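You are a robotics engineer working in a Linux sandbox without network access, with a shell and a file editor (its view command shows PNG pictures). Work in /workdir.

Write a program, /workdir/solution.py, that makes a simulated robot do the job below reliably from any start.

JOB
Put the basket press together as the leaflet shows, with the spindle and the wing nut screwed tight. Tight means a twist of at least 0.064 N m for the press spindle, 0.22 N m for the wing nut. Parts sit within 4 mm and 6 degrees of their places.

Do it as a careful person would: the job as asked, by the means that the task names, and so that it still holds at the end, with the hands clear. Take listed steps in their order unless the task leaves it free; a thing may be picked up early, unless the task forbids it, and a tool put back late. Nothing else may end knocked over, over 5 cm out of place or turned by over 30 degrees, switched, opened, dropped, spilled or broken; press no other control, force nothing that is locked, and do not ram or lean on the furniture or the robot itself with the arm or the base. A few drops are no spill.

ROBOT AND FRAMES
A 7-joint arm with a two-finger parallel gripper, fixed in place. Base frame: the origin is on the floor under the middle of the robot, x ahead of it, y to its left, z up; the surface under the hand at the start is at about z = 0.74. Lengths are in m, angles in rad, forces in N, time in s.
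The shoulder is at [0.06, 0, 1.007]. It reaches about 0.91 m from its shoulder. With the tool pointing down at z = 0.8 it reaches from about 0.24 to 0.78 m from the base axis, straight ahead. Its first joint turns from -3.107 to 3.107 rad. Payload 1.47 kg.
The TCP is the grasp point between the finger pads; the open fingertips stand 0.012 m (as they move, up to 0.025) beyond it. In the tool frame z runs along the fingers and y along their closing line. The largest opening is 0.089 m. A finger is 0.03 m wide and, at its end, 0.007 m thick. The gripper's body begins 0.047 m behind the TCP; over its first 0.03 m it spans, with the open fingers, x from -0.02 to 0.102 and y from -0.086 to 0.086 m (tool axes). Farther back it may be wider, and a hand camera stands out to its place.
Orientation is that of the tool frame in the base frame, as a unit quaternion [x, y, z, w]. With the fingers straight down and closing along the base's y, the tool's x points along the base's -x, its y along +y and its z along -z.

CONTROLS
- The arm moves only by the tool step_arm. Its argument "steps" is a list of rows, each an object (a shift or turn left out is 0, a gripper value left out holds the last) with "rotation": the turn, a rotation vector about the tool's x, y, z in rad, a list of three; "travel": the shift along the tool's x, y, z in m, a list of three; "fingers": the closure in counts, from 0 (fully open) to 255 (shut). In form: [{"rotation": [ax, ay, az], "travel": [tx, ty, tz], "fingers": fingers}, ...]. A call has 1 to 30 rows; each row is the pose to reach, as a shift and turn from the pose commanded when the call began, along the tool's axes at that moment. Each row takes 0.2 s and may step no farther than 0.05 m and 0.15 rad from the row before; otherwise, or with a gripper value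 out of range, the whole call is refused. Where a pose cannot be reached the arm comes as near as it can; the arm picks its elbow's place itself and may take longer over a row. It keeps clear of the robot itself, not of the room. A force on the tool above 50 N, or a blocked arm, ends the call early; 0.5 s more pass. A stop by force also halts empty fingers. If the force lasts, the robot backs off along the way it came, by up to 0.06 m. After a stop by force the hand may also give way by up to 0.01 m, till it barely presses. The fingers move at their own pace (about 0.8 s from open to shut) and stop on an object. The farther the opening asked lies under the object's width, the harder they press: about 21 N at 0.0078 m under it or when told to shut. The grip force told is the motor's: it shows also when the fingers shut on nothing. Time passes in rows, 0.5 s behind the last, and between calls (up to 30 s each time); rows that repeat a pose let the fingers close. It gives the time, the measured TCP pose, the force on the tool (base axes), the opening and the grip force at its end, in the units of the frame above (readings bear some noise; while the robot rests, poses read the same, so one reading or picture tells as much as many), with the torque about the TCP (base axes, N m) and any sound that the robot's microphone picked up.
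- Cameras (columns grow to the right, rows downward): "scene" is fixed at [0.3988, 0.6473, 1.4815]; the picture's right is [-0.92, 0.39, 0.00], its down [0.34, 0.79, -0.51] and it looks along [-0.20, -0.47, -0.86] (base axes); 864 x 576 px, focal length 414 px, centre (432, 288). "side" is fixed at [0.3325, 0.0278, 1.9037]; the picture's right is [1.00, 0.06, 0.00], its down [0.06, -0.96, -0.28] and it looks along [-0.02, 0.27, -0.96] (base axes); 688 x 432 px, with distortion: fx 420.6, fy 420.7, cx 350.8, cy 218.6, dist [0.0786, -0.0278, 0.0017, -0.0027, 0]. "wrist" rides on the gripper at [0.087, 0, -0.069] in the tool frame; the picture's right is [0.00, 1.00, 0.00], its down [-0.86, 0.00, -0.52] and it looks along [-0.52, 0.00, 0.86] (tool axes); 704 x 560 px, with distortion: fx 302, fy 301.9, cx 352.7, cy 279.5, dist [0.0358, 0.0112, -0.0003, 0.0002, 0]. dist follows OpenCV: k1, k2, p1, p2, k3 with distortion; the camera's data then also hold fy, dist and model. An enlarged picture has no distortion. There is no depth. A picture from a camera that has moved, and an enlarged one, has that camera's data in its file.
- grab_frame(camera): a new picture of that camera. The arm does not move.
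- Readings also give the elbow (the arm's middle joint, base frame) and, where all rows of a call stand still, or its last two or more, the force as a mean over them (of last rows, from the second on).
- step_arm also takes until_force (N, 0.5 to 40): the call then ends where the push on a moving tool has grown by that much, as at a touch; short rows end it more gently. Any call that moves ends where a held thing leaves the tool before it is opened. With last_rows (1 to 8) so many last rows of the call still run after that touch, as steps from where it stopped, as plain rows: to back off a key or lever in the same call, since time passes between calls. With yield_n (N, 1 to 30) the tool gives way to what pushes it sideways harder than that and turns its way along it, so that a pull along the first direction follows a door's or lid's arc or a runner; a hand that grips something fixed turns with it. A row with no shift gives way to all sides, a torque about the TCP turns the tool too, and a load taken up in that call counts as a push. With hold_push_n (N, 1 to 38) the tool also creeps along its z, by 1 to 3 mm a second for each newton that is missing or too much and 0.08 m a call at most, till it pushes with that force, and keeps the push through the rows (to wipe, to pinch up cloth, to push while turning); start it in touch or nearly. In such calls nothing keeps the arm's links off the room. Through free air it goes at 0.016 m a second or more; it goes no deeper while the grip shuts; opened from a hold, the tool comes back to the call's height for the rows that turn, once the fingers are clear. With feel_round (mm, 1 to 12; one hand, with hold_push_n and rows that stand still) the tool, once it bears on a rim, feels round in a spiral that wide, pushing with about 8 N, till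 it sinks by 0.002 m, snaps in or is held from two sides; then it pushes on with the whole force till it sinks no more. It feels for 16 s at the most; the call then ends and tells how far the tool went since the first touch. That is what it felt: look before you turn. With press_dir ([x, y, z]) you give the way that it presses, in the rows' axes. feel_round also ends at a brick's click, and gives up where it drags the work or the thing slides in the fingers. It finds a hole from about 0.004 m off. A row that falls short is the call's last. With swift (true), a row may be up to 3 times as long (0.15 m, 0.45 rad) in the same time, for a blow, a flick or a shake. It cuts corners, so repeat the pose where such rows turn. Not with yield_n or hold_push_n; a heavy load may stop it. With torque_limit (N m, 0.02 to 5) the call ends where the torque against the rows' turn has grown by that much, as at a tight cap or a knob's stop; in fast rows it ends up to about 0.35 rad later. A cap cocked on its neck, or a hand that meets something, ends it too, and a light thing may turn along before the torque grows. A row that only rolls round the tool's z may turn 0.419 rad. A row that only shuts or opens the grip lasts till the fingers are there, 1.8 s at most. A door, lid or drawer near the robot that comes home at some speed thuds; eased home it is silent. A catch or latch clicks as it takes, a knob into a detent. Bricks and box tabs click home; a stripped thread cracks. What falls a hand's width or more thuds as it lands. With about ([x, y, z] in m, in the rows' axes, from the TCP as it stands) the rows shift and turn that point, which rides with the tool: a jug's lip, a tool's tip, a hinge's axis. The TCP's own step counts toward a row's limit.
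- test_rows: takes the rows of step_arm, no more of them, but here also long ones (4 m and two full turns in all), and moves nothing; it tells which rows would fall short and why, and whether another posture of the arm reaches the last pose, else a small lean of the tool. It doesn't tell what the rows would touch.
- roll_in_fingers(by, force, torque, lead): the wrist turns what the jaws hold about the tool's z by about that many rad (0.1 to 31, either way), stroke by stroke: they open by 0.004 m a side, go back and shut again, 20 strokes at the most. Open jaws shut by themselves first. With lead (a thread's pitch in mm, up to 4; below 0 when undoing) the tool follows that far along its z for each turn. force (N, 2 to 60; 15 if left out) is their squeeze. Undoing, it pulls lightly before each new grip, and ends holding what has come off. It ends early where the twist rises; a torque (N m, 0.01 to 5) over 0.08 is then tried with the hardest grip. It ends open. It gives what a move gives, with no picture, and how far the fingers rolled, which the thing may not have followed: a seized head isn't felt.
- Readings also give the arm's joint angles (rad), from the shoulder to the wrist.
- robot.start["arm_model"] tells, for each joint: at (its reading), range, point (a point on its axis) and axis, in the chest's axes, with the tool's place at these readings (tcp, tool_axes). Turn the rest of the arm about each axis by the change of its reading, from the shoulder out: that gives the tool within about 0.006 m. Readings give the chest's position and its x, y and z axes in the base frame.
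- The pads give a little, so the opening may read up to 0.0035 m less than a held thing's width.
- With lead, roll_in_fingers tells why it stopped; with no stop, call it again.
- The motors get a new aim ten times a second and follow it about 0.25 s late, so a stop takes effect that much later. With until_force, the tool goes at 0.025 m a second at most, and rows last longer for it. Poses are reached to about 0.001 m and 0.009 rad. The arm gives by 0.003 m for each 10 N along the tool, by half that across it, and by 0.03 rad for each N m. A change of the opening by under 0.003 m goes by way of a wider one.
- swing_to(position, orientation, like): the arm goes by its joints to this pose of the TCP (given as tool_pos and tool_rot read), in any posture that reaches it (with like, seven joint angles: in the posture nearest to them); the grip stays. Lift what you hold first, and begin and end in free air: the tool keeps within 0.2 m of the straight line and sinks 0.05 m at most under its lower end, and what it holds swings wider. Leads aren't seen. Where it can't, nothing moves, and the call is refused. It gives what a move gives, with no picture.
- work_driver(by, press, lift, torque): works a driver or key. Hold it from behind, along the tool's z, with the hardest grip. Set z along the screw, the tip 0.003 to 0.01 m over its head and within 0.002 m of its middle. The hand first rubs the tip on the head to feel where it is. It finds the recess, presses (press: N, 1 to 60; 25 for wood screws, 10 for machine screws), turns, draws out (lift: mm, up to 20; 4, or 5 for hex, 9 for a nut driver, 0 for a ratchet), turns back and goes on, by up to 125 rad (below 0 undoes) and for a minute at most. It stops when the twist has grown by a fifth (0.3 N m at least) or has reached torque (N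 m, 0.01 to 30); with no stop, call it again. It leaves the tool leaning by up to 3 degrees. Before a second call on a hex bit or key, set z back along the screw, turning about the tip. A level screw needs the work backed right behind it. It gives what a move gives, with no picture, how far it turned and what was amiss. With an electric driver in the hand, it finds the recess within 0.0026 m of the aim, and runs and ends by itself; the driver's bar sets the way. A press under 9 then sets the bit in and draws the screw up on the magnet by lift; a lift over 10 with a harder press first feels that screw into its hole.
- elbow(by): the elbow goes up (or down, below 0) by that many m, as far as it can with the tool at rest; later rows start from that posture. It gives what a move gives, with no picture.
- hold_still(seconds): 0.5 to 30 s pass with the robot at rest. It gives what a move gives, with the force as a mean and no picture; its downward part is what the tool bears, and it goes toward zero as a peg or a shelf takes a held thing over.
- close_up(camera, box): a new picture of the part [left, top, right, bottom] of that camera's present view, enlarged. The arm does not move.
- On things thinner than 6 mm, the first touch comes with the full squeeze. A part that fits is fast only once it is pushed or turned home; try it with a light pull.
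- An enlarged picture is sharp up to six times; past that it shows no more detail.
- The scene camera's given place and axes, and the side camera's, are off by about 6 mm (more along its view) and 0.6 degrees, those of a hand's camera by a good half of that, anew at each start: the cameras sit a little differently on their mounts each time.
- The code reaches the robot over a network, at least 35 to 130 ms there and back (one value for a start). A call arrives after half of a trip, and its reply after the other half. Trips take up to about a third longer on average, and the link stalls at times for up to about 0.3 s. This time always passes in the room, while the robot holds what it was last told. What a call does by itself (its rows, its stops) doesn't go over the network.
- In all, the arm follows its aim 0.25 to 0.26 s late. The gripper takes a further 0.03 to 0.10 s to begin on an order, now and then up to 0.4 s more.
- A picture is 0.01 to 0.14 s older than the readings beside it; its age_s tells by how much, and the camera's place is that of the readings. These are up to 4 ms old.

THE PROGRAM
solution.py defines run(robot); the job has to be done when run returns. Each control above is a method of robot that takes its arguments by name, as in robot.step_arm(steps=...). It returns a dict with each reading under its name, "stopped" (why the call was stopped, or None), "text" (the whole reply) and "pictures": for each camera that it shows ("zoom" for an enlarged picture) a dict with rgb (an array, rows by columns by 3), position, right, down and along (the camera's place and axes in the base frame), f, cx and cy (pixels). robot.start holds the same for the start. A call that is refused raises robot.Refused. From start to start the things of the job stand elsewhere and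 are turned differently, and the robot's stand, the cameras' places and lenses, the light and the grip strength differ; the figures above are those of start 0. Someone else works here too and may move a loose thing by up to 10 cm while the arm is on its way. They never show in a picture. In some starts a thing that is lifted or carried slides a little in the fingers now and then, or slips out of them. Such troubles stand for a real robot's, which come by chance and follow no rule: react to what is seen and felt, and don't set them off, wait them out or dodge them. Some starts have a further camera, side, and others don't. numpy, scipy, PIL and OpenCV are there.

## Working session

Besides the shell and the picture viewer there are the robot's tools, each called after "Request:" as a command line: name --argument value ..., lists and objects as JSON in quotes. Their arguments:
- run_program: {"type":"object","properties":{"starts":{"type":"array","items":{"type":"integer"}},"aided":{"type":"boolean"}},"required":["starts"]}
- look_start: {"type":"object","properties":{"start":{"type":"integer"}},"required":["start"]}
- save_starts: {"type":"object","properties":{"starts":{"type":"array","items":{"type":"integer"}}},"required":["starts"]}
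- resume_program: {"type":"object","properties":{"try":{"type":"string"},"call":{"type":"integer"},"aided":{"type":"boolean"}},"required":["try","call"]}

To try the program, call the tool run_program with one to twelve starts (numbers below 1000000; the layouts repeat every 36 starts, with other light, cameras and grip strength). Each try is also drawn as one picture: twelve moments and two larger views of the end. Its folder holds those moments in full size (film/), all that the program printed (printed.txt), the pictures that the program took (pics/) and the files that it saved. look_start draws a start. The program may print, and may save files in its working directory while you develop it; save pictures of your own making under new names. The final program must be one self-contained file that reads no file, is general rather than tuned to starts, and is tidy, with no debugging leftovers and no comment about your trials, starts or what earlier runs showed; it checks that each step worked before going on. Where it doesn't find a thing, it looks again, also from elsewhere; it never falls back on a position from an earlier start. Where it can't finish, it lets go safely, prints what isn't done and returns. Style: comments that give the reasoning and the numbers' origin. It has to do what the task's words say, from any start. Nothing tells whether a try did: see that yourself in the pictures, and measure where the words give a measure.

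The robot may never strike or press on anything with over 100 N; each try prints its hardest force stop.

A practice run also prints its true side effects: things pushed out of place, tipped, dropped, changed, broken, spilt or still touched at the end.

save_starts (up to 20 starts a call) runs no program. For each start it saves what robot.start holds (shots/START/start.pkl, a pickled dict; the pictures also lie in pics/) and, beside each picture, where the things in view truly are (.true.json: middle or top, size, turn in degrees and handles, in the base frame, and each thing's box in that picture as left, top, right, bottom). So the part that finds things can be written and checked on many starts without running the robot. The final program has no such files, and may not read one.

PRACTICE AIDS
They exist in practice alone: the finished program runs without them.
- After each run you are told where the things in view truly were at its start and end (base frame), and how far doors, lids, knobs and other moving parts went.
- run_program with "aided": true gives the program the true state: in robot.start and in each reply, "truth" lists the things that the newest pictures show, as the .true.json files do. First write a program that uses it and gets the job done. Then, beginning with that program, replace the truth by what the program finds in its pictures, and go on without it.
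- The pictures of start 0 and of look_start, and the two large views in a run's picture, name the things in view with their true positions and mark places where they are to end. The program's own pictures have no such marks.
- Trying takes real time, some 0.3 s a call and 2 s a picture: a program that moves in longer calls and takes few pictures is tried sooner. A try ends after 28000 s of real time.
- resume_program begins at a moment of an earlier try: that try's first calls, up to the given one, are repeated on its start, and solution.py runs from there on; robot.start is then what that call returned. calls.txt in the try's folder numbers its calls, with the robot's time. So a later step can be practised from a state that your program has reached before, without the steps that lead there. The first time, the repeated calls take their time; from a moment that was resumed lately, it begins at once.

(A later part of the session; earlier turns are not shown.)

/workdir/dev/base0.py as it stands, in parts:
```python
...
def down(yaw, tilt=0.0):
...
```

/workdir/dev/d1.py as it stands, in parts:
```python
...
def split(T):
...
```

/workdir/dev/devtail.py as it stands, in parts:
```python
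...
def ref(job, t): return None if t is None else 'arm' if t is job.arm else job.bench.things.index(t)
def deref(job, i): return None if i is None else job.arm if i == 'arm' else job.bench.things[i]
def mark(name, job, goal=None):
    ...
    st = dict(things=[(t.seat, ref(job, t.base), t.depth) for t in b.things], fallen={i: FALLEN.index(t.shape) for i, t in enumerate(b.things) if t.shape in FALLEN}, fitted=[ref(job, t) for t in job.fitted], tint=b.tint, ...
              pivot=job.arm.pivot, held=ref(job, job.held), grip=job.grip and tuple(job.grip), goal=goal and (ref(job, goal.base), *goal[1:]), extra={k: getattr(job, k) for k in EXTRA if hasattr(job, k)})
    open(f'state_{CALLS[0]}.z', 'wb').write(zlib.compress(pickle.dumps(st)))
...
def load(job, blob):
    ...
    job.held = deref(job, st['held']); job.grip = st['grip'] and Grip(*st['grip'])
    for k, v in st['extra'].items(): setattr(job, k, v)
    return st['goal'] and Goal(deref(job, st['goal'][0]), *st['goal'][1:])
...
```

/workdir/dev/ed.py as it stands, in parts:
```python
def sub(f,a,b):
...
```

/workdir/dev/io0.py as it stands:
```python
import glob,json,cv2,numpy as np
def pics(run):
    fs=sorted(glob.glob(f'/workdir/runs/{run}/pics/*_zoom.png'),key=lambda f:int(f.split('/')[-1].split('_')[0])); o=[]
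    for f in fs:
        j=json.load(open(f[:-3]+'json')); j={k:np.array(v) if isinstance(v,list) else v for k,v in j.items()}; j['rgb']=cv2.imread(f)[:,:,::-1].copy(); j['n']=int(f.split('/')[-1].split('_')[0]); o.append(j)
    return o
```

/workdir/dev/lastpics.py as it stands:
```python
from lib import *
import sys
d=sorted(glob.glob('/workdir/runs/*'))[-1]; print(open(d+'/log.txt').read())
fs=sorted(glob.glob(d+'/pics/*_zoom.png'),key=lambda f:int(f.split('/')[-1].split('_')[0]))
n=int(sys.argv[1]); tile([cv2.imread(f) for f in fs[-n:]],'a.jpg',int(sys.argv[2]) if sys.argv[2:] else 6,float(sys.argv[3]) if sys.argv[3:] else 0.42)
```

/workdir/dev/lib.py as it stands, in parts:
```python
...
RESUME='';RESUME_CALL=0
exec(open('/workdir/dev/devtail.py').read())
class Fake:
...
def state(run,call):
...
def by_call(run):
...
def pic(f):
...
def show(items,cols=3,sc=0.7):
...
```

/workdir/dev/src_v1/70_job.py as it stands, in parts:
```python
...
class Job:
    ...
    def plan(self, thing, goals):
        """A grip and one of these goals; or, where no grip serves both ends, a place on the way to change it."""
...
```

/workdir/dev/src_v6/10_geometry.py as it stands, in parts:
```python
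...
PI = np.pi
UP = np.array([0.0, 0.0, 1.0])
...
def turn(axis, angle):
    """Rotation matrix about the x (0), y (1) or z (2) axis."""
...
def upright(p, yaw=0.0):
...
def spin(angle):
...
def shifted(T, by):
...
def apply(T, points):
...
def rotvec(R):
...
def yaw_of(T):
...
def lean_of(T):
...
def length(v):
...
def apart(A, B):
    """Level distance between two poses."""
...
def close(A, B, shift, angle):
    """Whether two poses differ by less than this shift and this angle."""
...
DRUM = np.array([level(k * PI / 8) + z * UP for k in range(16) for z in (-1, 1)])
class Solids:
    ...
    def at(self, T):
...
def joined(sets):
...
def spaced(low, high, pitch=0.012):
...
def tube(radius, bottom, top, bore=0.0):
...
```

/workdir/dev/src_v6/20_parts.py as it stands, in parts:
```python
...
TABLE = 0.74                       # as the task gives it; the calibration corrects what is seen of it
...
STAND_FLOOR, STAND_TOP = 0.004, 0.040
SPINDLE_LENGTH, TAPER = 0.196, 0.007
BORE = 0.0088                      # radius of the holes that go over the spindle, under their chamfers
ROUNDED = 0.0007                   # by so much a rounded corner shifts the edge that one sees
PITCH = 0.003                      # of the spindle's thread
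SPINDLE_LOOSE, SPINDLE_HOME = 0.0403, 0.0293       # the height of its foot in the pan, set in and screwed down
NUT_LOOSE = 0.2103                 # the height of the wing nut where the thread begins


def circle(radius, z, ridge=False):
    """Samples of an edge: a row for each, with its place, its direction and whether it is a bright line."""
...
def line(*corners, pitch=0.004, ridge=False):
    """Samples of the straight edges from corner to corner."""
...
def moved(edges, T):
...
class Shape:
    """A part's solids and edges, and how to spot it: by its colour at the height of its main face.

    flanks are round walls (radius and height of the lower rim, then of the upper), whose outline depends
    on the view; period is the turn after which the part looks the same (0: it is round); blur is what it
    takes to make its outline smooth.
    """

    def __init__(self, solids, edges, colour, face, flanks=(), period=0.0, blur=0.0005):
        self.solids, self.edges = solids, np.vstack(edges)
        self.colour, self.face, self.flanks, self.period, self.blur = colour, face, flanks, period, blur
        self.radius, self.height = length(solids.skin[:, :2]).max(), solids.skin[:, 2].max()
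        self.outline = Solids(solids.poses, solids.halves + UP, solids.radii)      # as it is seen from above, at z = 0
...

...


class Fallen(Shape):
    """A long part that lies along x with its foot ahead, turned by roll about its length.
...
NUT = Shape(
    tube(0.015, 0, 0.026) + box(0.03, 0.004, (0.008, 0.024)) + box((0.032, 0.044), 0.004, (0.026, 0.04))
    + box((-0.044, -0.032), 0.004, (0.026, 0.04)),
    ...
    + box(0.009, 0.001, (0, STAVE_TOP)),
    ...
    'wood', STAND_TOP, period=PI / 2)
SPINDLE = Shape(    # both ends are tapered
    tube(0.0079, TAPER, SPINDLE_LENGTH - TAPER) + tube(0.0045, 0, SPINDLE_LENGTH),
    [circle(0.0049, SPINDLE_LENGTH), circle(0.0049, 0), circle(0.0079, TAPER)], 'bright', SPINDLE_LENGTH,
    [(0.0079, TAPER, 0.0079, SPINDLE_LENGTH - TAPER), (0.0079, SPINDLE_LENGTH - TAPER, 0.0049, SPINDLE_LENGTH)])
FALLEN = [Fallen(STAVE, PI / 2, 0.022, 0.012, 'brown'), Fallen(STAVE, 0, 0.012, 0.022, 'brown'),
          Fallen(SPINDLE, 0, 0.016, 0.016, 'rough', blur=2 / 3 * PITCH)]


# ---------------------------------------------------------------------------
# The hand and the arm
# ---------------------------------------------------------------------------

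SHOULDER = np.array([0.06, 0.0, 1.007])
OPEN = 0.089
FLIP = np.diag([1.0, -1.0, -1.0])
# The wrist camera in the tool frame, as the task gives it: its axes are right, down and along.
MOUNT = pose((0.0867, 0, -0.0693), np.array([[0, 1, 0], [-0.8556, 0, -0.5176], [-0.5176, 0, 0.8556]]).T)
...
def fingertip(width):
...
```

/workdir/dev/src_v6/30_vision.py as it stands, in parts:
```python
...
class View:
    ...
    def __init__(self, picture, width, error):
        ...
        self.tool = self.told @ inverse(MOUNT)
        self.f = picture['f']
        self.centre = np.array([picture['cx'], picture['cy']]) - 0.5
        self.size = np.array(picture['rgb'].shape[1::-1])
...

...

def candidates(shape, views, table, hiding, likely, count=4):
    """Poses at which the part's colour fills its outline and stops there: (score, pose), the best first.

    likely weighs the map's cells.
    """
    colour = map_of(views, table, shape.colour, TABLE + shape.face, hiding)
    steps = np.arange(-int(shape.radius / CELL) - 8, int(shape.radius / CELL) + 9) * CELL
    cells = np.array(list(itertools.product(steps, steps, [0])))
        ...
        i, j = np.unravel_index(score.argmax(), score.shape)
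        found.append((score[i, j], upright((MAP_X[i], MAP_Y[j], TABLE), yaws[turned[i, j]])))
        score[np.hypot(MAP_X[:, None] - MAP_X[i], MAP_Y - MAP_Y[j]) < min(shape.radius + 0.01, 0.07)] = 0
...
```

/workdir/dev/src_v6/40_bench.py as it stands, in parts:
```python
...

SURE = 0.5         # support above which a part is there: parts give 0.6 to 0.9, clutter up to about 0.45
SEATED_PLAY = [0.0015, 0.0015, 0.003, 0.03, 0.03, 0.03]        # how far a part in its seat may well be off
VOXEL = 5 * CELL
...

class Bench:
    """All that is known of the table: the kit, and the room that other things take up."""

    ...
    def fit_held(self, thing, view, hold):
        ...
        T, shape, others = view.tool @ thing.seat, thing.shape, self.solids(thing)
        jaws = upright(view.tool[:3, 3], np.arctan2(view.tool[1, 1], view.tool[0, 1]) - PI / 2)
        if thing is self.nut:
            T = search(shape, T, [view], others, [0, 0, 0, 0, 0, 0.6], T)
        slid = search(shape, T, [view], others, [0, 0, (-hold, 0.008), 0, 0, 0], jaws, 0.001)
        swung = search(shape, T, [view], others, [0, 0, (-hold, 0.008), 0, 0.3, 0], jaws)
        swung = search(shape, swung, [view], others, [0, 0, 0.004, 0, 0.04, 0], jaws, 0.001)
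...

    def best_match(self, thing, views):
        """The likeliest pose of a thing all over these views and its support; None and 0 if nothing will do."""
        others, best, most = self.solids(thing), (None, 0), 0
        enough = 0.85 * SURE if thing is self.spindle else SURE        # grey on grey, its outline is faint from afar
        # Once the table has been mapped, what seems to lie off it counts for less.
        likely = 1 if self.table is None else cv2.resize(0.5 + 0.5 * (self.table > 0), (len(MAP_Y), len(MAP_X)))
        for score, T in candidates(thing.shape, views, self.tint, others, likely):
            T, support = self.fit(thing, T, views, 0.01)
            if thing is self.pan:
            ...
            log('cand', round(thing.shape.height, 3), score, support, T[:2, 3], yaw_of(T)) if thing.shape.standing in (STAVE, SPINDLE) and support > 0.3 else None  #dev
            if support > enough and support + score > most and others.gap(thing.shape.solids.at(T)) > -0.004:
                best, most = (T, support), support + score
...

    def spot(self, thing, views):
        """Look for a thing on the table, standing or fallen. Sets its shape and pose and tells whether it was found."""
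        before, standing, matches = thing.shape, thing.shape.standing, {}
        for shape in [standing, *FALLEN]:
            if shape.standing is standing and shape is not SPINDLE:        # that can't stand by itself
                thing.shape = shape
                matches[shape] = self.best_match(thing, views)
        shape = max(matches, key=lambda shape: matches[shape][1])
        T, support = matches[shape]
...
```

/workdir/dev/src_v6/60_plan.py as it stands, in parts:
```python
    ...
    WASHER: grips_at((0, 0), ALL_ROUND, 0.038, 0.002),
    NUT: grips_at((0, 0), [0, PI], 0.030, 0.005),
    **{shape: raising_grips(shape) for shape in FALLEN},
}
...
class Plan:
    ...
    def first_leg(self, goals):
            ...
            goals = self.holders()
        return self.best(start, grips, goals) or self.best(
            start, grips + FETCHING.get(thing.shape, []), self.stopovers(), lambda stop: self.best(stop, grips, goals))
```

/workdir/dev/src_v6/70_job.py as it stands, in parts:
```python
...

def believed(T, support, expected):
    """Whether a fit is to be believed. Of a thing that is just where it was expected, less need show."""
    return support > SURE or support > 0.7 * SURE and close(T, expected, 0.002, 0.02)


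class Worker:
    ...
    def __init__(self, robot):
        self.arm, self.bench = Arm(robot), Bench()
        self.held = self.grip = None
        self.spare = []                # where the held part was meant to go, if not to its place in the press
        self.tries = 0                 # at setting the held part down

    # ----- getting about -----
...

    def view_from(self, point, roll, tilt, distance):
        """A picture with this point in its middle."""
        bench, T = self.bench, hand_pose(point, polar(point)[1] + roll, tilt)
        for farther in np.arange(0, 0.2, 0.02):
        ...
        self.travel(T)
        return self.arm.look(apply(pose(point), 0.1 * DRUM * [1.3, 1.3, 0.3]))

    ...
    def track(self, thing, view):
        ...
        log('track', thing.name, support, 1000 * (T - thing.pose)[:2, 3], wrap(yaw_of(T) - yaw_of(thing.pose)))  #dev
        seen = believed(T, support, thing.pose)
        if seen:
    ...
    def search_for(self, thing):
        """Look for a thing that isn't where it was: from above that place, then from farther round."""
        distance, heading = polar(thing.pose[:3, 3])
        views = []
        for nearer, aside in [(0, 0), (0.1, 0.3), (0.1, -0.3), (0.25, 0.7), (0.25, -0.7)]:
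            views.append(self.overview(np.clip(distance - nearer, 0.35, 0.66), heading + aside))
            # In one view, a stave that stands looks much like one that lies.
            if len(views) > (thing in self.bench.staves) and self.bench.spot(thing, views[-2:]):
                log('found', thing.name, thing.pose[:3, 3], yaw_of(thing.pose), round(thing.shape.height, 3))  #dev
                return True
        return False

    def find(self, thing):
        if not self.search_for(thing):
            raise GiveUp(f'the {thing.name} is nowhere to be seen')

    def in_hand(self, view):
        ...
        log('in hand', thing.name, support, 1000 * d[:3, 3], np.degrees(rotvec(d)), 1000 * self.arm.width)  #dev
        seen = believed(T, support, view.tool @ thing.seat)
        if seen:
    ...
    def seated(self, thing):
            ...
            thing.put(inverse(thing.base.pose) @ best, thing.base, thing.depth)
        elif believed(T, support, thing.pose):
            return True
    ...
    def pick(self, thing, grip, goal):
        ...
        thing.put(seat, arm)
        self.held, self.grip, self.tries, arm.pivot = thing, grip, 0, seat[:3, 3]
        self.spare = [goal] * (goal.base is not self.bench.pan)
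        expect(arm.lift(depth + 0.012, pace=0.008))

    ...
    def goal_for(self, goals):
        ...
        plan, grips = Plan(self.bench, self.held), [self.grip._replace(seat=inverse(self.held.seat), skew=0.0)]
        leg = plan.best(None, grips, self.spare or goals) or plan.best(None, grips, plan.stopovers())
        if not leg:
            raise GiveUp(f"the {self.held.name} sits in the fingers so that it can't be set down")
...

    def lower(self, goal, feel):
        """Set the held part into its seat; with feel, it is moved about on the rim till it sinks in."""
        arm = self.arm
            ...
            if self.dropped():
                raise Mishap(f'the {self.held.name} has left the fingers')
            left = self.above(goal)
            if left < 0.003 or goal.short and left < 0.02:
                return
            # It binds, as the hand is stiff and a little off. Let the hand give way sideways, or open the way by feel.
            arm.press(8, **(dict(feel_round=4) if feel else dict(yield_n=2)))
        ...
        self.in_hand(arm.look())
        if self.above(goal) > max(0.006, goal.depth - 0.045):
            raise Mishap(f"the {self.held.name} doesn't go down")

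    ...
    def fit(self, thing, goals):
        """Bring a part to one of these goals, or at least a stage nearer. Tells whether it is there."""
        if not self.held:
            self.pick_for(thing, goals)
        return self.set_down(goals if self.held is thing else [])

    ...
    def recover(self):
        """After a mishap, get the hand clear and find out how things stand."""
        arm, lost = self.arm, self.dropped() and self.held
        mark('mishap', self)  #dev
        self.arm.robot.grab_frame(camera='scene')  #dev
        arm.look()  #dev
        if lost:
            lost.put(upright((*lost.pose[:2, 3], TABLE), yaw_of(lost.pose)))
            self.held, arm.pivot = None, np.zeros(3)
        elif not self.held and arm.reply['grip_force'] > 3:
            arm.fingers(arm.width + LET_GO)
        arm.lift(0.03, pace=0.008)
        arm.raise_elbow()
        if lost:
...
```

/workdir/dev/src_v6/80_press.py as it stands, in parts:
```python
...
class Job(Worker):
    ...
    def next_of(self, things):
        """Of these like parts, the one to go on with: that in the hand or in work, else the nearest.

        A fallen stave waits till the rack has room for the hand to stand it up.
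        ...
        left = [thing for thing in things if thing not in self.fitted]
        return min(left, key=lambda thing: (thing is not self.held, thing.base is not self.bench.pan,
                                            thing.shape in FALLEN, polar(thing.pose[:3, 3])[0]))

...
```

Request:
resume_program --try "025_start19" --call 344

```text
start 19: the program ran to its end; ended at 588 s after 10 calls; force stops 0; side effects: none; picture: runs/031_start19/film.png
truly, at the start (base frame, m): press pan middle [0.592, 0.211, 0.773], turned -88.0 degrees; oak stave middle [0.342, 0.525, 0.801], turned -90.0 degrees; oak stave middle [0.342, 0.479, 0.801], turned -90.0 degrees; oak stave middle [0.342, 0.433, 0.801], turned -90.0 degrees; oak stave middle [0.342, 0.387, 0.801], turned -90.0 degrees; oak stave middle [0.342, 0.341, 0.801], turned -90.0 degrees; oak stave middle [0.342, 0.295, 0.801], turned -90.0 degrees; oak stave middle [0.406, 0.525, 0.801], turned -90.0 degrees; oak stave middle [0.406, 0.479, 0.801], turned -90.0 degrees; oak stave middle [0.406, 0.433, 0.801], turned -90.0 degrees; oak stave middle [0.406, 0.387, 0.801], turned -90.0 degrees; oak stave middle [0.406, 0.341, 0.801], turned -90.0 degrees; oak stave middle [0.406, 0.295, 0.801], turned -90.0 degrees; press hoop middle [0.733, 0.442, 0.747], turned -6.0 degrees; drain disc middle [0.611, -0.126, 0.752], turned 174.0 degrees; press follower middle [0.637, 0.021, 0.777], turned -101.0 degrees
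truly, at the end (base frame, m): press pan middle [0.592, 0.211, 0.773], turned -88.0 degrees; oak stave middle [0.571, 0.156, 0.84], turned 152.0 degrees; oak stave middle [0.602, 0.149, 0.84], turned -178.0 degrees; oak stave middle [0.548, 0.178, 0.84], turned 122.0 degrees; oak stave middle [0.655, 0.183, 0.84], turned -118.0 degrees; oak stave middle [0.662, 0.213, 0.84], turned -88.0 degrees; oak stave middle [0.653, 0.244, 0.84], turned 122.0 degrees; oak stave middle [0.538, 0.209, 0.84], turned -88.0 degrees; oak stave middle [0.545, 0.24, 0.84], turned -118.0 degrees; oak stave middle [0.567, 0.264, 0.84], turned -148.0 degrees; oak stave middle [0.633, 0.159, 0.84], turned -148.0 degrees; oak stave middle [0.598, 0.273, 0.84], turned -178.0 degrees; oak stave middle [0.629, 0.266, 0.84], turned 152.0 degrees; press hoop middle [0.6, 0.21, 0.887], turned 92.0 degrees; drain disc middle [0.599, 0.211, 0.797], turned -109.0 degrees; press follower middle [0.601, 0.212, 0.846], turned 6.0 degrees
```

```bash
cd /workdir/dev; sed -i "s/'a.jpg',6,0.42/'a.jpg',int(sys.argv[2]) if sys.argv[2:] else 6,float(sys.argv[3]) if sys.argv[3:] else 0.42/" lastpics.py; python3 lastpics.py 4 2 1.0
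```

```text
[348 584] track spindle 0.55 [-1.268  1.32 ] 0.01
[351 586] 0.09 0.09 [352.9 279.6]
[354 588] -0.09 0.36 [350.7 279.1]
```

View /workdir/dev/a.jpg

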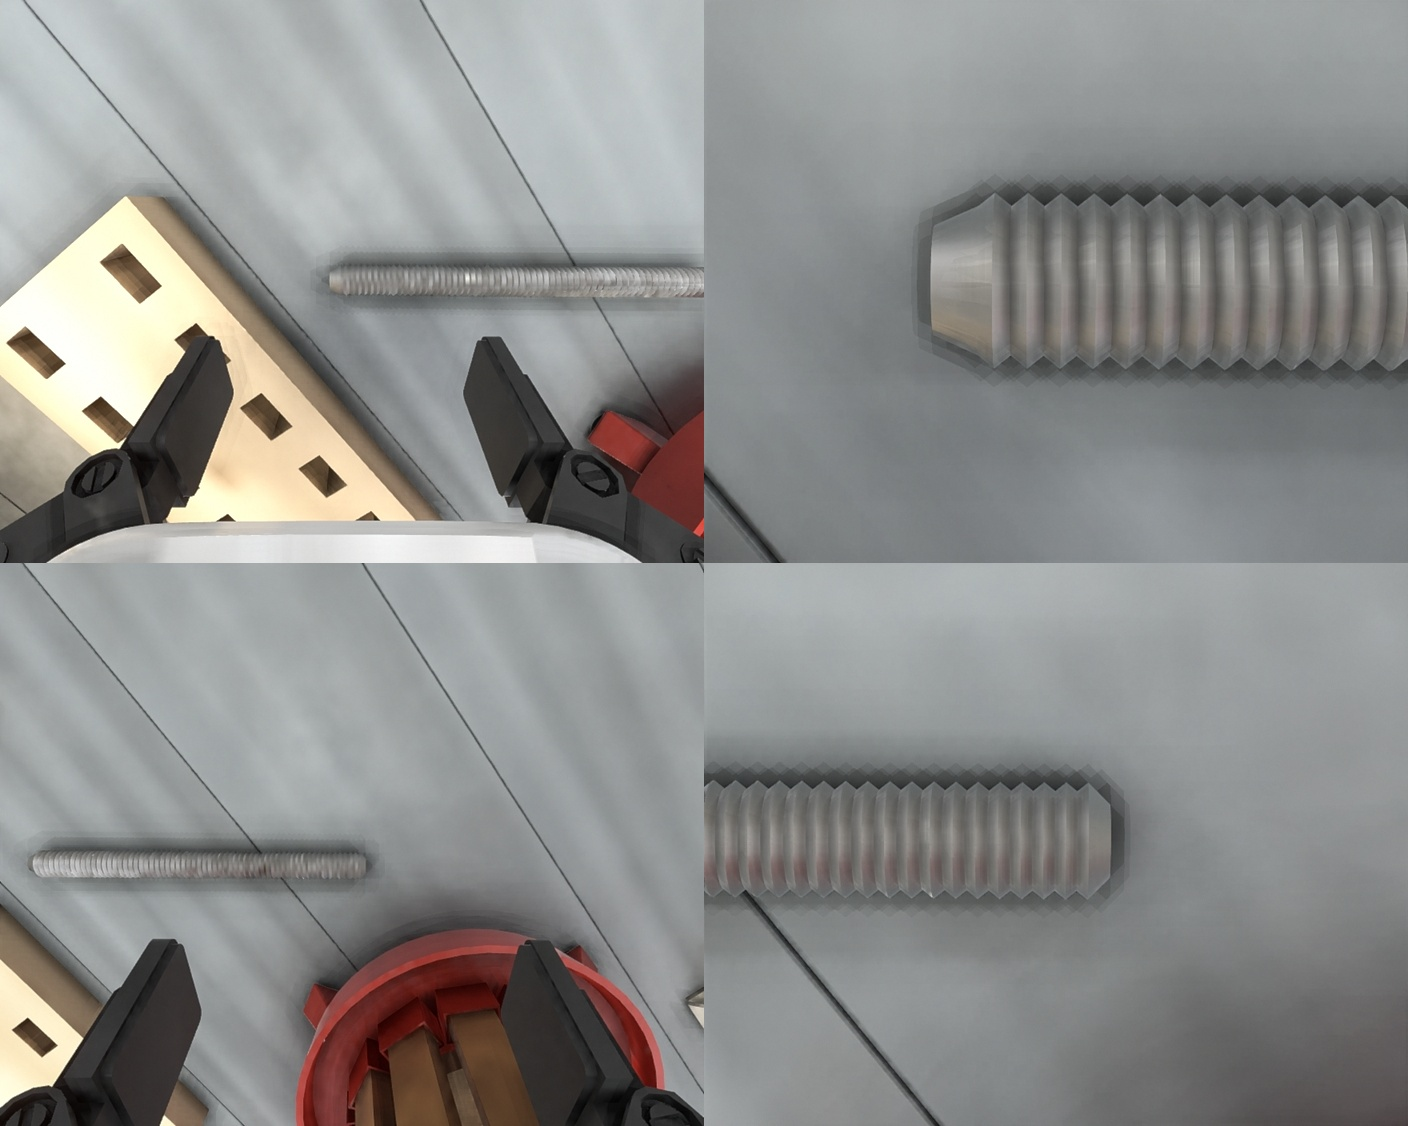

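```bash
cd /workdir/dev; grep -E "take spindle|found spindle|track spindle|MISHAP" ../runs/025_start8/log.txt | tail -14 | cut -c1-170; cat ../runs/020_start44/printed.txt | tail -3; python3 - <<'E'
from lib import *
m=by_call('020_start44'); cs=[c for c in m if c>350][:3]; print(cs)
m2=by_call('025_start71'); c2=[c for c in m2][-5:-2]
show([('020_start44',cs),('025_start71',c2)],3,0.8)
E
```

```text
[502 801] track spindle 0.74 [-0.341  0.157] 0.01
[518 819] track spindle 0.77 [ 1.391 -0.947] -0.02
[518 819] take spindle [ 0.616 -0.191  0.74 ] pick [ 0.588 -0.331  0.767  0.832  0.     0.     0.   ] place [ 0.587 -0.33   0.767  0.853  0.     0.     0.   ] None
[521 822] track spindle 0.75 [0.052 0.237] 0.00
[537 840] track spindle 0.77 [ 1.246 -0.169] -0.02
[537 840] take spindle [ 0.616 -0.19   0.74 ] pick [ 0.588 -0.329  0.767  0.834  0.     0.    -0.   ] place [ 0.587 -0.33   0.767  0.853  0.     0.     0.   ] None
[540 842] track spindle 0.75 [ 0.106 -0.298] 0.00
[554 859] track spindle 0.75 [ 1.268 -0.657] -0.02
[554 859] take spindle [ 0.616 -0.191  0.74 ] pick [ 0.588 -0.33   0.767  0.83   0.     0.     0.   ] place [ 0.587 -0.33   0.767  0.853  0.     0.     0.   ] None
[557 861] track spindle 0.76 [ 0.9   -0.964] -0.01
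[572 878] track spindle 0.75 [ 1.103 -0.608] -0.02
[572 878] take spindle [ 0.616 -0.191  0.74 ] pick [ 0.588 -0.33   0.767  0.835  0.     0.    -0.   ] place [ 0.587 -0.33   0.767  0.853  0.     0.     0.   ] None
[575 880] track spindle 0.76 [ 0.702 -1.397] -0.02
[587 895] track spindle 0.77 [ 1.484 -1.252] -0.03
the lower block: stopped in row 13: the held thing left the tool
Stopped: the block is nowhere to be seen. Not done: the lower block, the upper block, the washer, the wing nut, tightening the wing nut, the last look.
[]
```

View /workdir/dev/a.jpg

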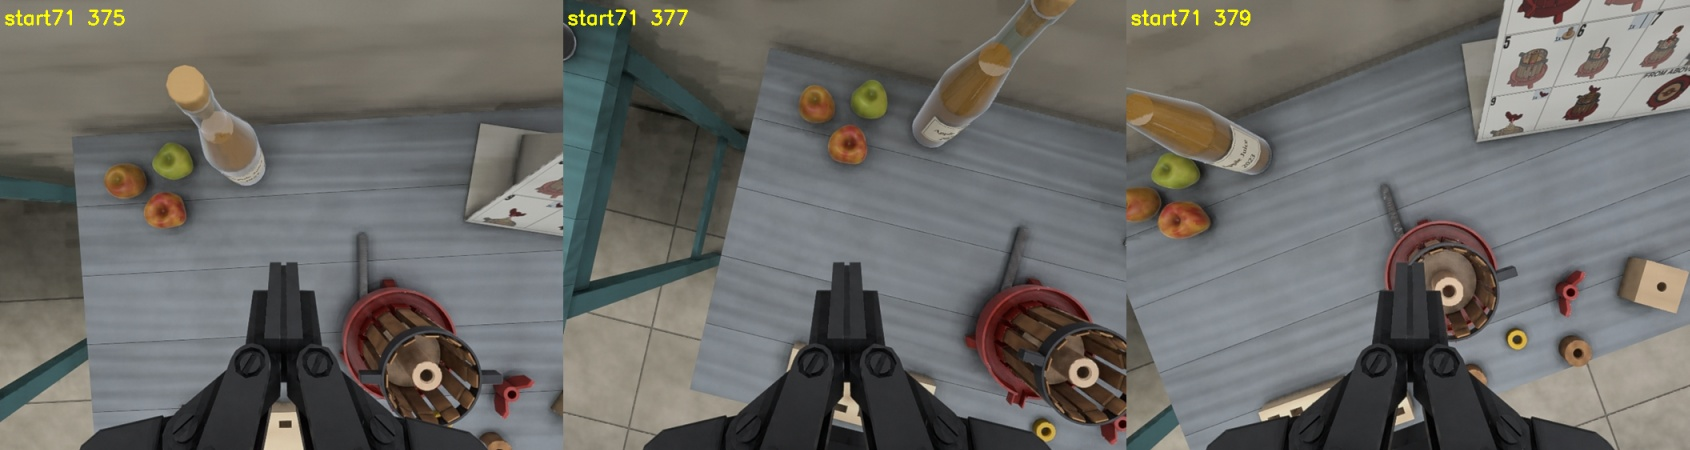

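```bash
cd /workdir/dev; cat > e6.py <<'E'
from ed import sub
# --- parts
sub('20_parts.py',"SPINDLE_LENGTH, TAPER = 0.196, 0.007\n","SPINDLE_LENGTH, TAPER, CHAMFER = 0.196, 0.006, 0.003      # it is tapered at its top, chamfered at its foot\n")
sub('20_parts.py','''    on the view; period is the turn after which the part looks the same (0: it is round); blur is what it
    takes to make its outline smooth.
    """

    def __init__(self, solids, edges, colour, face, flanks=(), period=0.0, blur=0.0005):
        self.solids, self.edges = solids, np.vstack(edges)
        self.colour, self.face, self.flanks, self.period, self.blur = colour, face, flanks, period, blur
''','''    on the view; period is the turn after which the part looks the same (0: it is round); blur is what it
    takes to make its outline smooth; sure is the support above which it is taken to be there.
    """

    def __init__(self, solids, edges, colour, face, flanks=(), period=0.0, blur=0.0005, sure=SURE):
        self.solids, self.edges, self.flanks, self.period = solids, np.vstack(edges), flanks, period
        self.colour, self.face, self.blur, self.sure = colour, face, blur, sure
''')
sub('20_parts.py',"NUT_LOOSE = 0.2103                 # the height of the wing nut where the thread begins\n",
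"""NUT_LOOSE = 0.2103                 # the height of the wing nut where the thread begins
SURE = 0.5                         # a part's edges find a support of 0.6 to 0.9 where it is, up to 0.45 in clutter
""")
sub('40_bench.py',"SURE = 0.5         # support above which a part is there: parts give 0.6 to 0.9, clutter up to about 0.45\n","")
sub('20_parts.py','''SPINDLE = Shape(    # both ends are tapered
    tube(0.0079, TAPER, SPINDLE_LENGTH - TAPER) + tube(0.0045, 0, SPINDLE_LENGTH),
    [circle(0.0049, SPINDLE_LENGTH), circle(0.0049, 0), circle(0.0079, TAPER)], 'bright', SPINDLE_LENGTH,
    [(0.0079, TAPER, 0.0079, SPINDLE_LENGTH - TAPER), (0.0079, SPINDLE_LENGTH - TAPER, 0.0049, SPINDLE_LENGTH)])
FALLEN = [Fallen(STAVE, PI / 2, 0.022, 0.012, 'brown'), Fallen(STAVE, 0, 0.012, 0.022, 'brown'),
          Fallen(SPINDLE, 0, 0.016, 0.016, 'rough', blur=2 / 3 * PITCH)]
''','''SPINDLE = Shape(
    tube(0.0079, CHAMFER, SPINDLE_LENGTH - TAPER) + tube(0.0045, 0, SPINDLE_LENGTH),
    [circle(0.0049, SPINDLE_LENGTH), circle(0.0049, 0), circle(0.0079, CHAMFER)], 'bright', SPINDLE_LENGTH,
    [(0.0079, CHAMFER, 0.0079, SPINDLE_LENGTH - TAPER), (0.0079, SPINDLE_LENGTH - TAPER, 0.0049, SPINDLE_LENGTH)])
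# Grey on grey, the outline of the spindle is faint when it lies on the table.
FALLEN_SPINDLE = Fallen(SPINDLE, 0, 0.016, 0.016, 'rough', blur=2 / 3 * PITCH, sure=0.85 * SURE)
FALLEN = [Fallen(STAVE, PI / 2, 0.022, 0.012, 'brown'), Fallen(STAVE, 0, 0.012, 0.022, 'brown'), FALLEN_SPINDLE]


def spindle_end(taper):
    """The outline of the last 9 mm of the fallen spindle, with the end's face at the origin and facing x."""
    side = [(0, 0.0049, 0), *((-back, radius, 0) for back, radius
                              in zip(np.arange(taper, 0.0091, PITCH / 2), itertools.cycle((0.0079, 0.0067))))]
    return line(*(np.array(side[::-1]) * [1, -1, 1]), *side, pitch=0.0005)
''')
sub('20_parts.py',"OPEN = 0.089\n","OPEN = 0.089\nPINCH = 0.003      # the pads press hardest so far behind the fingertips: about this point a held part swings\n")
# --- vision
sub('30_vision.py',"        self.f = picture['f']\n","        self.pinch = apply(self.tool, (fingertip(width) - PINCH) * UP)\n        self.f = picture['f']\n")
sub('30_vision.py','''def candidates(shape, views, table, hiding, likely, count=4):
    """Poses at which the part's colour fills its outline and stops there: (score, pose), the best first.

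    likely weighs the map's cells.
    """
    colour = map_of(views, table, shape.colour, TABLE + shape.face, hiding)
''','''def candidates(shape, views, table, hiding, likely, z=TABLE, count=4):
    """Poses at height z at which the part's colour fills its outline and stops there: (score, pose), the best first.

    likely weighs the map's cells.
    """
    colour = map_of(views, table, shape.colour, z + shape.face, hiding)
''')
sub('30_vision.py',"upright((MAP_X[i], MAP_Y[j], TABLE), yaws[turned[i, j]])","upright((MAP_X[i], MAP_Y[j], z), yaws[turned[i, j]])")
# --- bench
sub('40_bench.py','''class Bench:
''','''def by_taper(T, views):
    """A fallen spindle looks alike from both ends but for its taper: turn T so. views show the end ahead and the other."""
    shifts = np.array(list(itertools.product(*[spaced(-0.004, 0.004, 0.00025)] * 2, [0])))
    ends = [T @ spin(angle) @ pose((SPINDLE_LENGTH / 2, 0, FALLEN_SPINDLE.height / 2)) for angle in (0, PI)]
    ahead, behind = (np.subtract(*(agreement(view, moved(spindle_end(taper), end), shifts, 0).mean(1).max()
                                   for taper in (TAPER, CHAMFER))) for end, view in zip(ends, views))
    log('taper', ahead, behind)  #dev
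    return T @ spin(PI * (ahead > behind))


def ways_to_lie(thing):
    """The shapes that a thing may have on the table. The spindle can't stand by itself."""
    standing = thing.shape.standing
    return [shape for shape in (standing, *FALLEN) if shape.standing is standing and shape is not SPINDLE]


class Bench:
''')
sub('40_bench.py','''        jaws = upright(view.tool[:3, 3], np.arctan2(view.tool[1, 1], view.tool[0, 1]) - PI / 2)
        if thing is self.nut:
            T = search(shape, T, [view], others, [0, 0, 0, 0, 0, 0.6], T)
''','''        jaws, swing = upright(view.pinch, np.arctan2(view.tool[1, 1], view.tool[0, 1]) - PI / 2), 0.3
        if thing is self.nut:
            T, swing = search(shape, T, [view], others, [0, 0, 0, 0, 0, 0.6], T), 0.6
''')
sub('40_bench.py',"(-hold, 0.008), 0, 0.3, 0], jaws)","(-hold, 0.008), 0, swing, 0], jaws)")
sub('40_bench.py','''        enough = 0.85 * SURE if thing is self.spindle else SURE        # grey on grey, its outline is faint from afar
        # Once the table has been mapped, what seems to lie off it counts for less.
        likely = 1 if self.table is None else cv2.resize(0.5 + 0.5 * (self.table > 0), (len(MAP_Y), len(MAP_X)))
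        for score, T in candidates(thing.shape, views, self.tint, others, likely):
''','''        for score, T in candidates(thing.shape, views, self.tint, others, self.likely()):
''')
sub('40_bench.py',"if support > enough and support + score > most and","if support > thing.shape.sure and support + score > most and")
sub('40_bench.py','''    def best_match(self, thing, views):
''','''    def likely(self):
        """Weights for the map's cells: once the table is known, what seems to lie off it counts for less."""
        if self.table is None:
            return 1
        top = cv2.morphologyEx((self.table > 0).astype('u1'), cv2.MORPH_CLOSE, np.ones((5, 5)))
        return cv2.resize(0.5 + 0.5 * top, (len(MAP_Y), len(MAP_X)))

    def best_match(self, thing, views):
''')
sub('40_bench.py','''    def spot(self, thing, views):
        """Look for a thing on the table, standing or fallen. Sets its shape and pose and tells whether it was found."""
        before, standing, matches = thing.shape, thing.shape.standing, {}
        for shape in [standing, *FALLEN]:
            if shape.standing is standing and shape is not SPINDLE:        # that can't stand by itself
                thing.shape = shape
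                matches[shape] = self.best_match(thing, views)
''','''    def alike(self, thing, shape):
        """The solids of the other things that have this shape's colour."""
        return joined(other.shape.solids.at(other.pose) for other in self.things
                      if other is not thing and other.shape.colour == shape.colour)

    def patches(self, thing, views):
        """Points at which one of these views shows a patch of the thing's colour, the likeliest first."""
        found = [match for shape in ways_to_lie(thing) for view in views
                 for match in candidates(shape, [view], self.tint, self.alike(thing, shape), self.likely())]
        points = []
        for _, T in sorted(found, key=lambda match: 0.7 * apart(match[1], thing.pose) - match[0]):
            if all(length(T[:3, 3] - point) > 0.08 for point in points):
                points.append(T[:3, 3])
        return points

    def best_aslant(self, thing, views):
        """Like best_match, for a thing that has fallen onto another, in two near views from opposite sides."""
        shape, others, best = thing.shape, self.solids(thing), (None, 0)
        found = [match for z in TABLE + np.arange(0, 0.08, 0.012)
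                 for match in candidates(shape, views, self.tint, self.alike(thing, shape), self.likely(), z, 1)]
        for _, T in sorted(found, key=lambda match: -match[0])[:3]:
            yaw = 0.15 if shape.period else 0
            for ranges, step in ([0.008, 0.008, 0.008, 0.5, 0.5, yaw], 0.004), ([0.003] * 3 + [0.15, 0.1, yaw], 0.0015):
                T = search(shape, T, views, others, ranges, T @ pose(shape.height / 2 * UP), step)
            T, support = refine(shape, T, views, others, [0.003] * 3 + [0.1, 0.1, yaw], T)
            if shape.standing is STAVE and shape in FALLEN:
                T, support = refine(shape, by_shoulder(shape, T, views), views, others, [0.003] * 3 + [0.1] * 3, T)
            solids = shape.solids.at(T)
            gap = min(others.gap(solids), solids.skin[:, 2].min() - TABLE)
            log('aslant', round(shape.height, 3), _, support, gap, T[:3, 3], np.degrees(rotvec(turn(2, -yaw_of(T)) @ T[:3, :3])), yaw_of(T))  #dev
            if support > max(best[1], shape.sure) and abs(gap) < 0.005:        # it rests on something
                best = T, support
        return best

    def spot(self, thing, views, aslant=False):
        """Look for a thing, standing or fallen. Sets its shape and pose and tells whether it was found."""
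        before, matches = thing.shape, {}
        for shape in ways_to_lie(thing):
            thing.shape = shape
            matches[shape] = self.best_aslant(thing, views) if aslant else self.best_match(thing, views)
''')
# --- plan
sub('60_plan.py',"    NUT: grips_at((0, 0), [0, PI], 0.030, 0.005),\n","    # Higher up than might be: the nearer the pads are to its mouth, the more a small miss of the spindle tips it.\n    NUT: grips_at((0, 0), [0, PI], 0.030, 0.012),\n")
sub('60_plan.py','''        return self.best(start, grips, goals) or self.best(
            start, grips + FETCHING.get(thing.shape, []), self.stopovers(), lambda stop: self.best(stop, grips, goals))
''','''
        def helps(stop):
            return not close(pose_of(stop), thing.pose, 0.02, 0.2) and self.best(stop, grips, goals)

        return (self.best(start, grips, goals)
                or self.best(start, grips + FETCHING.get(thing.shape, []), self.stopovers(), helps))
''')
# --- job
sub('70_job.py','''def believed(T, support, expected):
    """Whether a fit is to be believed. Of a thing that is just where it was expected, less need show."""
    return support > SURE or support > 0.7 * SURE and close(T, expected, 0.002, 0.02)
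''','''def believed(shape, T, support, expected):
    """Whether a fit is to be believed. Of a thing that is just where it was expected, less need show."""
    return support > shape.sure or support > 0.7 * shape.sure and close(T, expected, 0.002, 0.02)
''')
sub('70_job.py',"seen = believed(T, support, thing.pose)","seen = believed(thing.shape, T, support, thing.pose)")
sub('70_job.py',"seen = believed(T, support, view.tool @ thing.seat)","seen = believed(thing.shape, T, support, view.tool @ thing.seat)")
sub('70_job.py',"elif believed(T, support, thing.pose):","elif believed(thing.shape, T, support, thing.pose):")
sub('70_job.py','''        self.held = self.grip = None
        self.spare = []                # where the held part was meant to go, if not to its place in the press
        self.tries = 0                 # at setting the held part down
''','''        self.held = self.grip = None
        self.goal = None               # for which the held part was taken
        self.tries = 0                 # at setting it down
''')
sub('70_job.py','''        self.held, self.grip, self.tries, arm.pivot = thing, grip, 0, seat[:3, 3]
        self.spare = [goal] * (goal.base is not self.bench.pan)
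''','''        self.held, self.grip, self.goal, self.tries, arm.pivot = thing, grip, goal, 0, seat[:3, 3]
''')
sub('70_job.py','''        leg = plan.best(None, grips, self.spare or goals) or plan.best(None, grips, plan.stopovers())
''','''        goals = goals if self.goal.base is self.bench.pan else [self.goal]
        leg = plan.best(None, grips, goals) or plan.best(None, grips, plan.stopovers())
''')
sub('70_job.py','''    def view_from(self, point, roll, tilt, distance):
        """A picture with this point in its middle."""
''','''    def view_from(self, point, roll, tilt, distance, around=0.13):
        """A picture with this point in its middle."""
''')
sub('70_job.py',"0.1 * DRUM * [1.3, 1.3, 0.3]))","around * DRUM * [1, 1, 0.23]))")
sub('70_job.py','''        """Look for a thing that isn't where it was: from above that place, then from farther round."""
        distance, heading = polar(thing.pose[:3, 3])
        views = []
''','''        """Look for a thing that isn't where it was: from above that place, then from farther round.

        If it doesn't lie flat on the table, it may have fallen onto something: look closely at what has its colour.
        """
        bench, (distance, heading), views = self.bench, polar(thing.pose[:3, 3]), []
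''')
sub('70_job.py','''            if len(views) > (thing in self.bench.staves) and self.bench.spot(thing, views[-2:]):
                log('found', thing.name, thing.pose[:3, 3], yaw_of(thing.pose), round(thing.shape.height, 3))  #dev
                return True
        return False

    def find(self, thing):
        if not self.search_for(thing):
            raise GiveUp(f'the {thing.name} is nowhere to be seen')
''','''            if len(views) > (thing in bench.staves) and bench.spot(thing, views[-2:]):
                return True
        return any(bench.spot(thing, [self.view_from(point + 0.02 * UP, roll, 0.2, 0.33) for roll in (1.3, -1.3)], True)
                   for point in bench.patches(thing, views)[:3])

    def find(self, thing):
        if not self.search_for(thing):
            raise GiveUp(f'the {thing.name} is nowhere to be seen')
        if thing.shape is FALLEN_SPINDLE:      # the wing nut finds its thread only from the tapered end
            ends = apply(thing.pose, np.outer([0.5, -0.5], [SPINDLE_LENGTH, 0, 0]))
            thing.put(by_taper(thing.pose, [self.view_from(end, 0.0, 0.5, 0.18, 0.02) for end in ends]))
        log('found', thing.name, thing.pose[:3, 3], yaw_of(thing.pose), round(thing.shape.height, 3))  #dev
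''')
sub('70_job.py','''    def lower(self, goal, feel):
''','''    def steer(self):
        """The nut's round hub swings freely between the pads, so on the spindle it leans to where the hand is off.

        Take that back and go on down. Tells whether it was needed.
        """
        arm, nut = self.arm, self.held
        if not self.in_hand(self.look_at(nut)):
            raise Mishap(f"the {nut.name} doesn't sit in the fingers as it was taken")
        if lean_of(nut.pose) < 0.06:
            return False
        lever = self.tips() + PINCH - nut.pose[2, 3]
        log('steer', np.degrees(lean_of(nut.pose)), 1000 * lever)  #dev
        T = shifted(arm.pose, 0.002 * UP - lever * nut.pose[:3, 2] * [1, 1, 0])
        arm.settle(T)
        arm.line(shifted(T, -0.015 * UP), pace=0.004, until_force=5)
        return True

    def lower(self, goal, feel):
''')
sub('70_job.py','''                raise Mishap(f'the {self.held.name} has left the fingers')
            left = self.above(goal)
''','''                raise Mishap(f'the {self.held.name} has left the fingers')
            if self.held.shape is NUT and goal.base and self.steer():
                continue
            left = self.above(goal)
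''')
sub('70_job.py','''        if self.above(goal) > max(0.006, goal.depth - 0.045):
''','''        if self.above(goal) > max(0.006, goal.depth - 0.045) or lean_of(self.held.pose) > 0.15:
''')
sub('70_job.py','''        """Bring a part to one of these goals, or at least a stage nearer. Tells whether it is there."""
''','''        """Bring a part to one of these goals, or at least a stage nearer. Tells whether it is there."""
        if any(thing.base is goal.base and np.allclose(thing.seat, goal.seat) for goal in goals):
            return self.seated(thing)          # it was let go or lost right above its place
''')
sub('70_job.py','''        arm, lost = self.arm, self.dropped() and self.held
''','''        arm, goal, lost = self.arm, self.goal, self.dropped() and self.held
''')
sub('70_job.py','''        if lost:
            lost.put(upright((*lost.pose[:2, 3], TABLE), yaw_of(lost.pose)))
            self.held, arm.pivot = None, np.zeros(3)
''','''        if lost:
            if goal.base is self.bench.pan and apart(lost.pose, pose_of(goal)) < 0.015:
                lost.put(goal.seat, goal.base, goal.depth)
            else:
                lost.put(upright((*lost.pose[:2, 3], TABLE), yaw_of(lost.pose)))
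            self.held, arm.pivot = None, np.zeros(3)
''')
sub('70_job.py','''        if lost:
            self.find(lost)
''','''        if lost and not lost.base:
            self.find(lost)
''')
sub('80_press.py','''        """Of these like parts, the one to go on with: that in the hand or in work, else the nearest.
''','''        """Of these like parts, the one to go on with: that in the hand or on the pan, else the nearest.
''')
sub('80_press.py','''        return min(left, key=lambda thing: (thing is not self.held, thing.base is not self.bench.pan,
''','''        return min(left, key=lambda thing: (thing is not self.held, apart(thing.pose, self.bench.pan.pose) > 0.1,
''')
E
python3 e6.py && python3 - <<'E'
s=open('/workdir/dev/devtail.py').read()
s=s.replace("goal=goal and (ref(job, goal.base), *goal[1:]),","goal=goal and (ref(job, goal.base), *goal[1:]), meant=job.goal and (ref(job, job.goal.base), *job.goal[1:]),")
s=s.replace("    for k, v in st['extra'].items()","    m = st.get('meant') or st['goal']; job.goal = Goal(deref(job, m[0]), *m[1:]) if m else Goal(b.pan, np.eye(4))\n    for k, v in st['extra'].items()")
open('/workdir/dev/devtail.py','w').write(s)
E
cat > t38.py <<'E'
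from lib import *
def log(*a): print(*a)
job,goal=state('025_start19',344); sp=job.bench.spindle
fs=sorted(glob.glob('/workdir/runs/031_start19/pics/*_zoom.png'),key=lambda f:int(f.split('/')[-1].split('_')[0]))[-4:]
vs=[View(pic(f),0.089,job.arm.error) for f in fs]; print([v.f for v in vs])
by_taper(sp.pose,[vs[0],vs[2]]); by_taper(sp.pose,[vs[1],vs[3]])
E
python3 t38.py; cat > x6.py <<'E'

def experiment(job, goal):
    job.find(job.bench.staves[6])
    job.work()
E
cd ..; python3 dev/build.py dev 026_start119 243; python3 - <<'E'
import sys; sys.path.insert(0,'/workdir/dev')
E
ls runs/026_start119 | grep state_2 | tr '\n' ' '
```

```text
[314.6, 1773.8, 410.0, 1773.8]
2035 lines
state_212.z state_216.z state_230.z state_235.z state_243.z 
```

```bash
cd /workdir/dev; sed -i 's/^def log.*/import lib; lib.log=print/' t38.py; python3 t38.py; cat > x6.py <<'E'

def experiment(job, goal):
    job.recover()
    job.work()
E
cd ..; python3 dev/build.py dev 026_start119 243 x=x6.py
```

```text
[314.6, 1773.8, 410.0, 1773.8]
taper 0.1543408598925387 0.06252292934509868
taper 0.22555413820483222 -0.22445178271389365
2039 lines
```

Request:
resume_program --try "026_start119" --call 243

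```text
start 119: the program ran to its end; ended at 1149 s after 366 calls; force stops 0; side effects: none; picture: runs/032_start119/film.png
truly, at the start (base frame, m): press pan middle [0.506, 0.299, 0.773], turned -40.0 degrees; oak stave middle [0.049, 0.46, 0.801], turned -39.0 degrees; oak stave middle [0.085, 0.431, 0.801], turned -39.0 degrees; oak stave middle [0.12, 0.402, 0.801], turned -39.0 degrees; oak stave middle [0.156, 0.373, 0.801], turned -39.0 degrees; oak stave middle [0.192, 0.344, 0.801], turned -39.0 degrees; oak stave middle [0.227, 0.315, 0.801], turned -39.0 degrees; oak stave middle [0.09, 0.51, 0.801], turned -39.0 degrees; oak stave middle [0.125, 0.481, 0.801], turned -39.0 degrees; oak stave middle [0.161, 0.451, 0.801], turned -39.0 degrees; oak stave middle [0.196, 0.422, 0.801], turned -39.0 degrees; oak stave middle [0.232, 0.393, 0.801], turned -39.0 degrees; oak stave middle [0.268, 0.364, 0.801], turned -39.0 degrees; press hoop middle [0.321, 0.575, 0.747], turned 177.0 degrees; drain disc middle [0.807, 0.092, 0.752], turned 45.0 degrees; press follower middle [0.692, 0.212, 0.777], turned -42.0 degrees
truly, at the end (base frame, m): press pan middle [0.506, 0.3, 0.773], turned -40.0 degrees; oak stave middle [0.501, 0.245, 0.84], turned 170.0 degrees; oak stave middle [0.533, 0.248, 0.84], turned -159.0 degrees; oak stave middle [0.522, 0.367, 0.84], turned 171.0 degrees; oak stave middle [0.572, 0.295, 0.84], turned -100.0 degrees; oak stave middle [0.551, 0.353, 0.84], turned 140.0 degrees; oak stave middle [0.569, 0.327, 0.84], turned -70.0 degrees; oak stave middle [0.453, 0.284, 0.84], turned -70.0 degrees; oak stave middle [0.472, 0.258, 0.84], turned 141.0 degrees; oak stave middle [0.45, 0.316, 0.84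], turned -99.0 degrees; oak stave middle [0.464, 0.345, 0.84], turned -130.0 degrees; oak stave middle [0.49, 0.363, 0.84], turned -160.0 degrees; oak stave middle [0.559, 0.266, 0.84], turned -129.0 degrees; press hoop middle [0.51, 0.306, 0.886], turned 140.0 degrees; drain disc middle [0.511, 0.305, 0.797], turned 80.0 degrees; press follower middle [0.51, 0.306, 0.846], turned 6.0 degrees
The press is put together.
```

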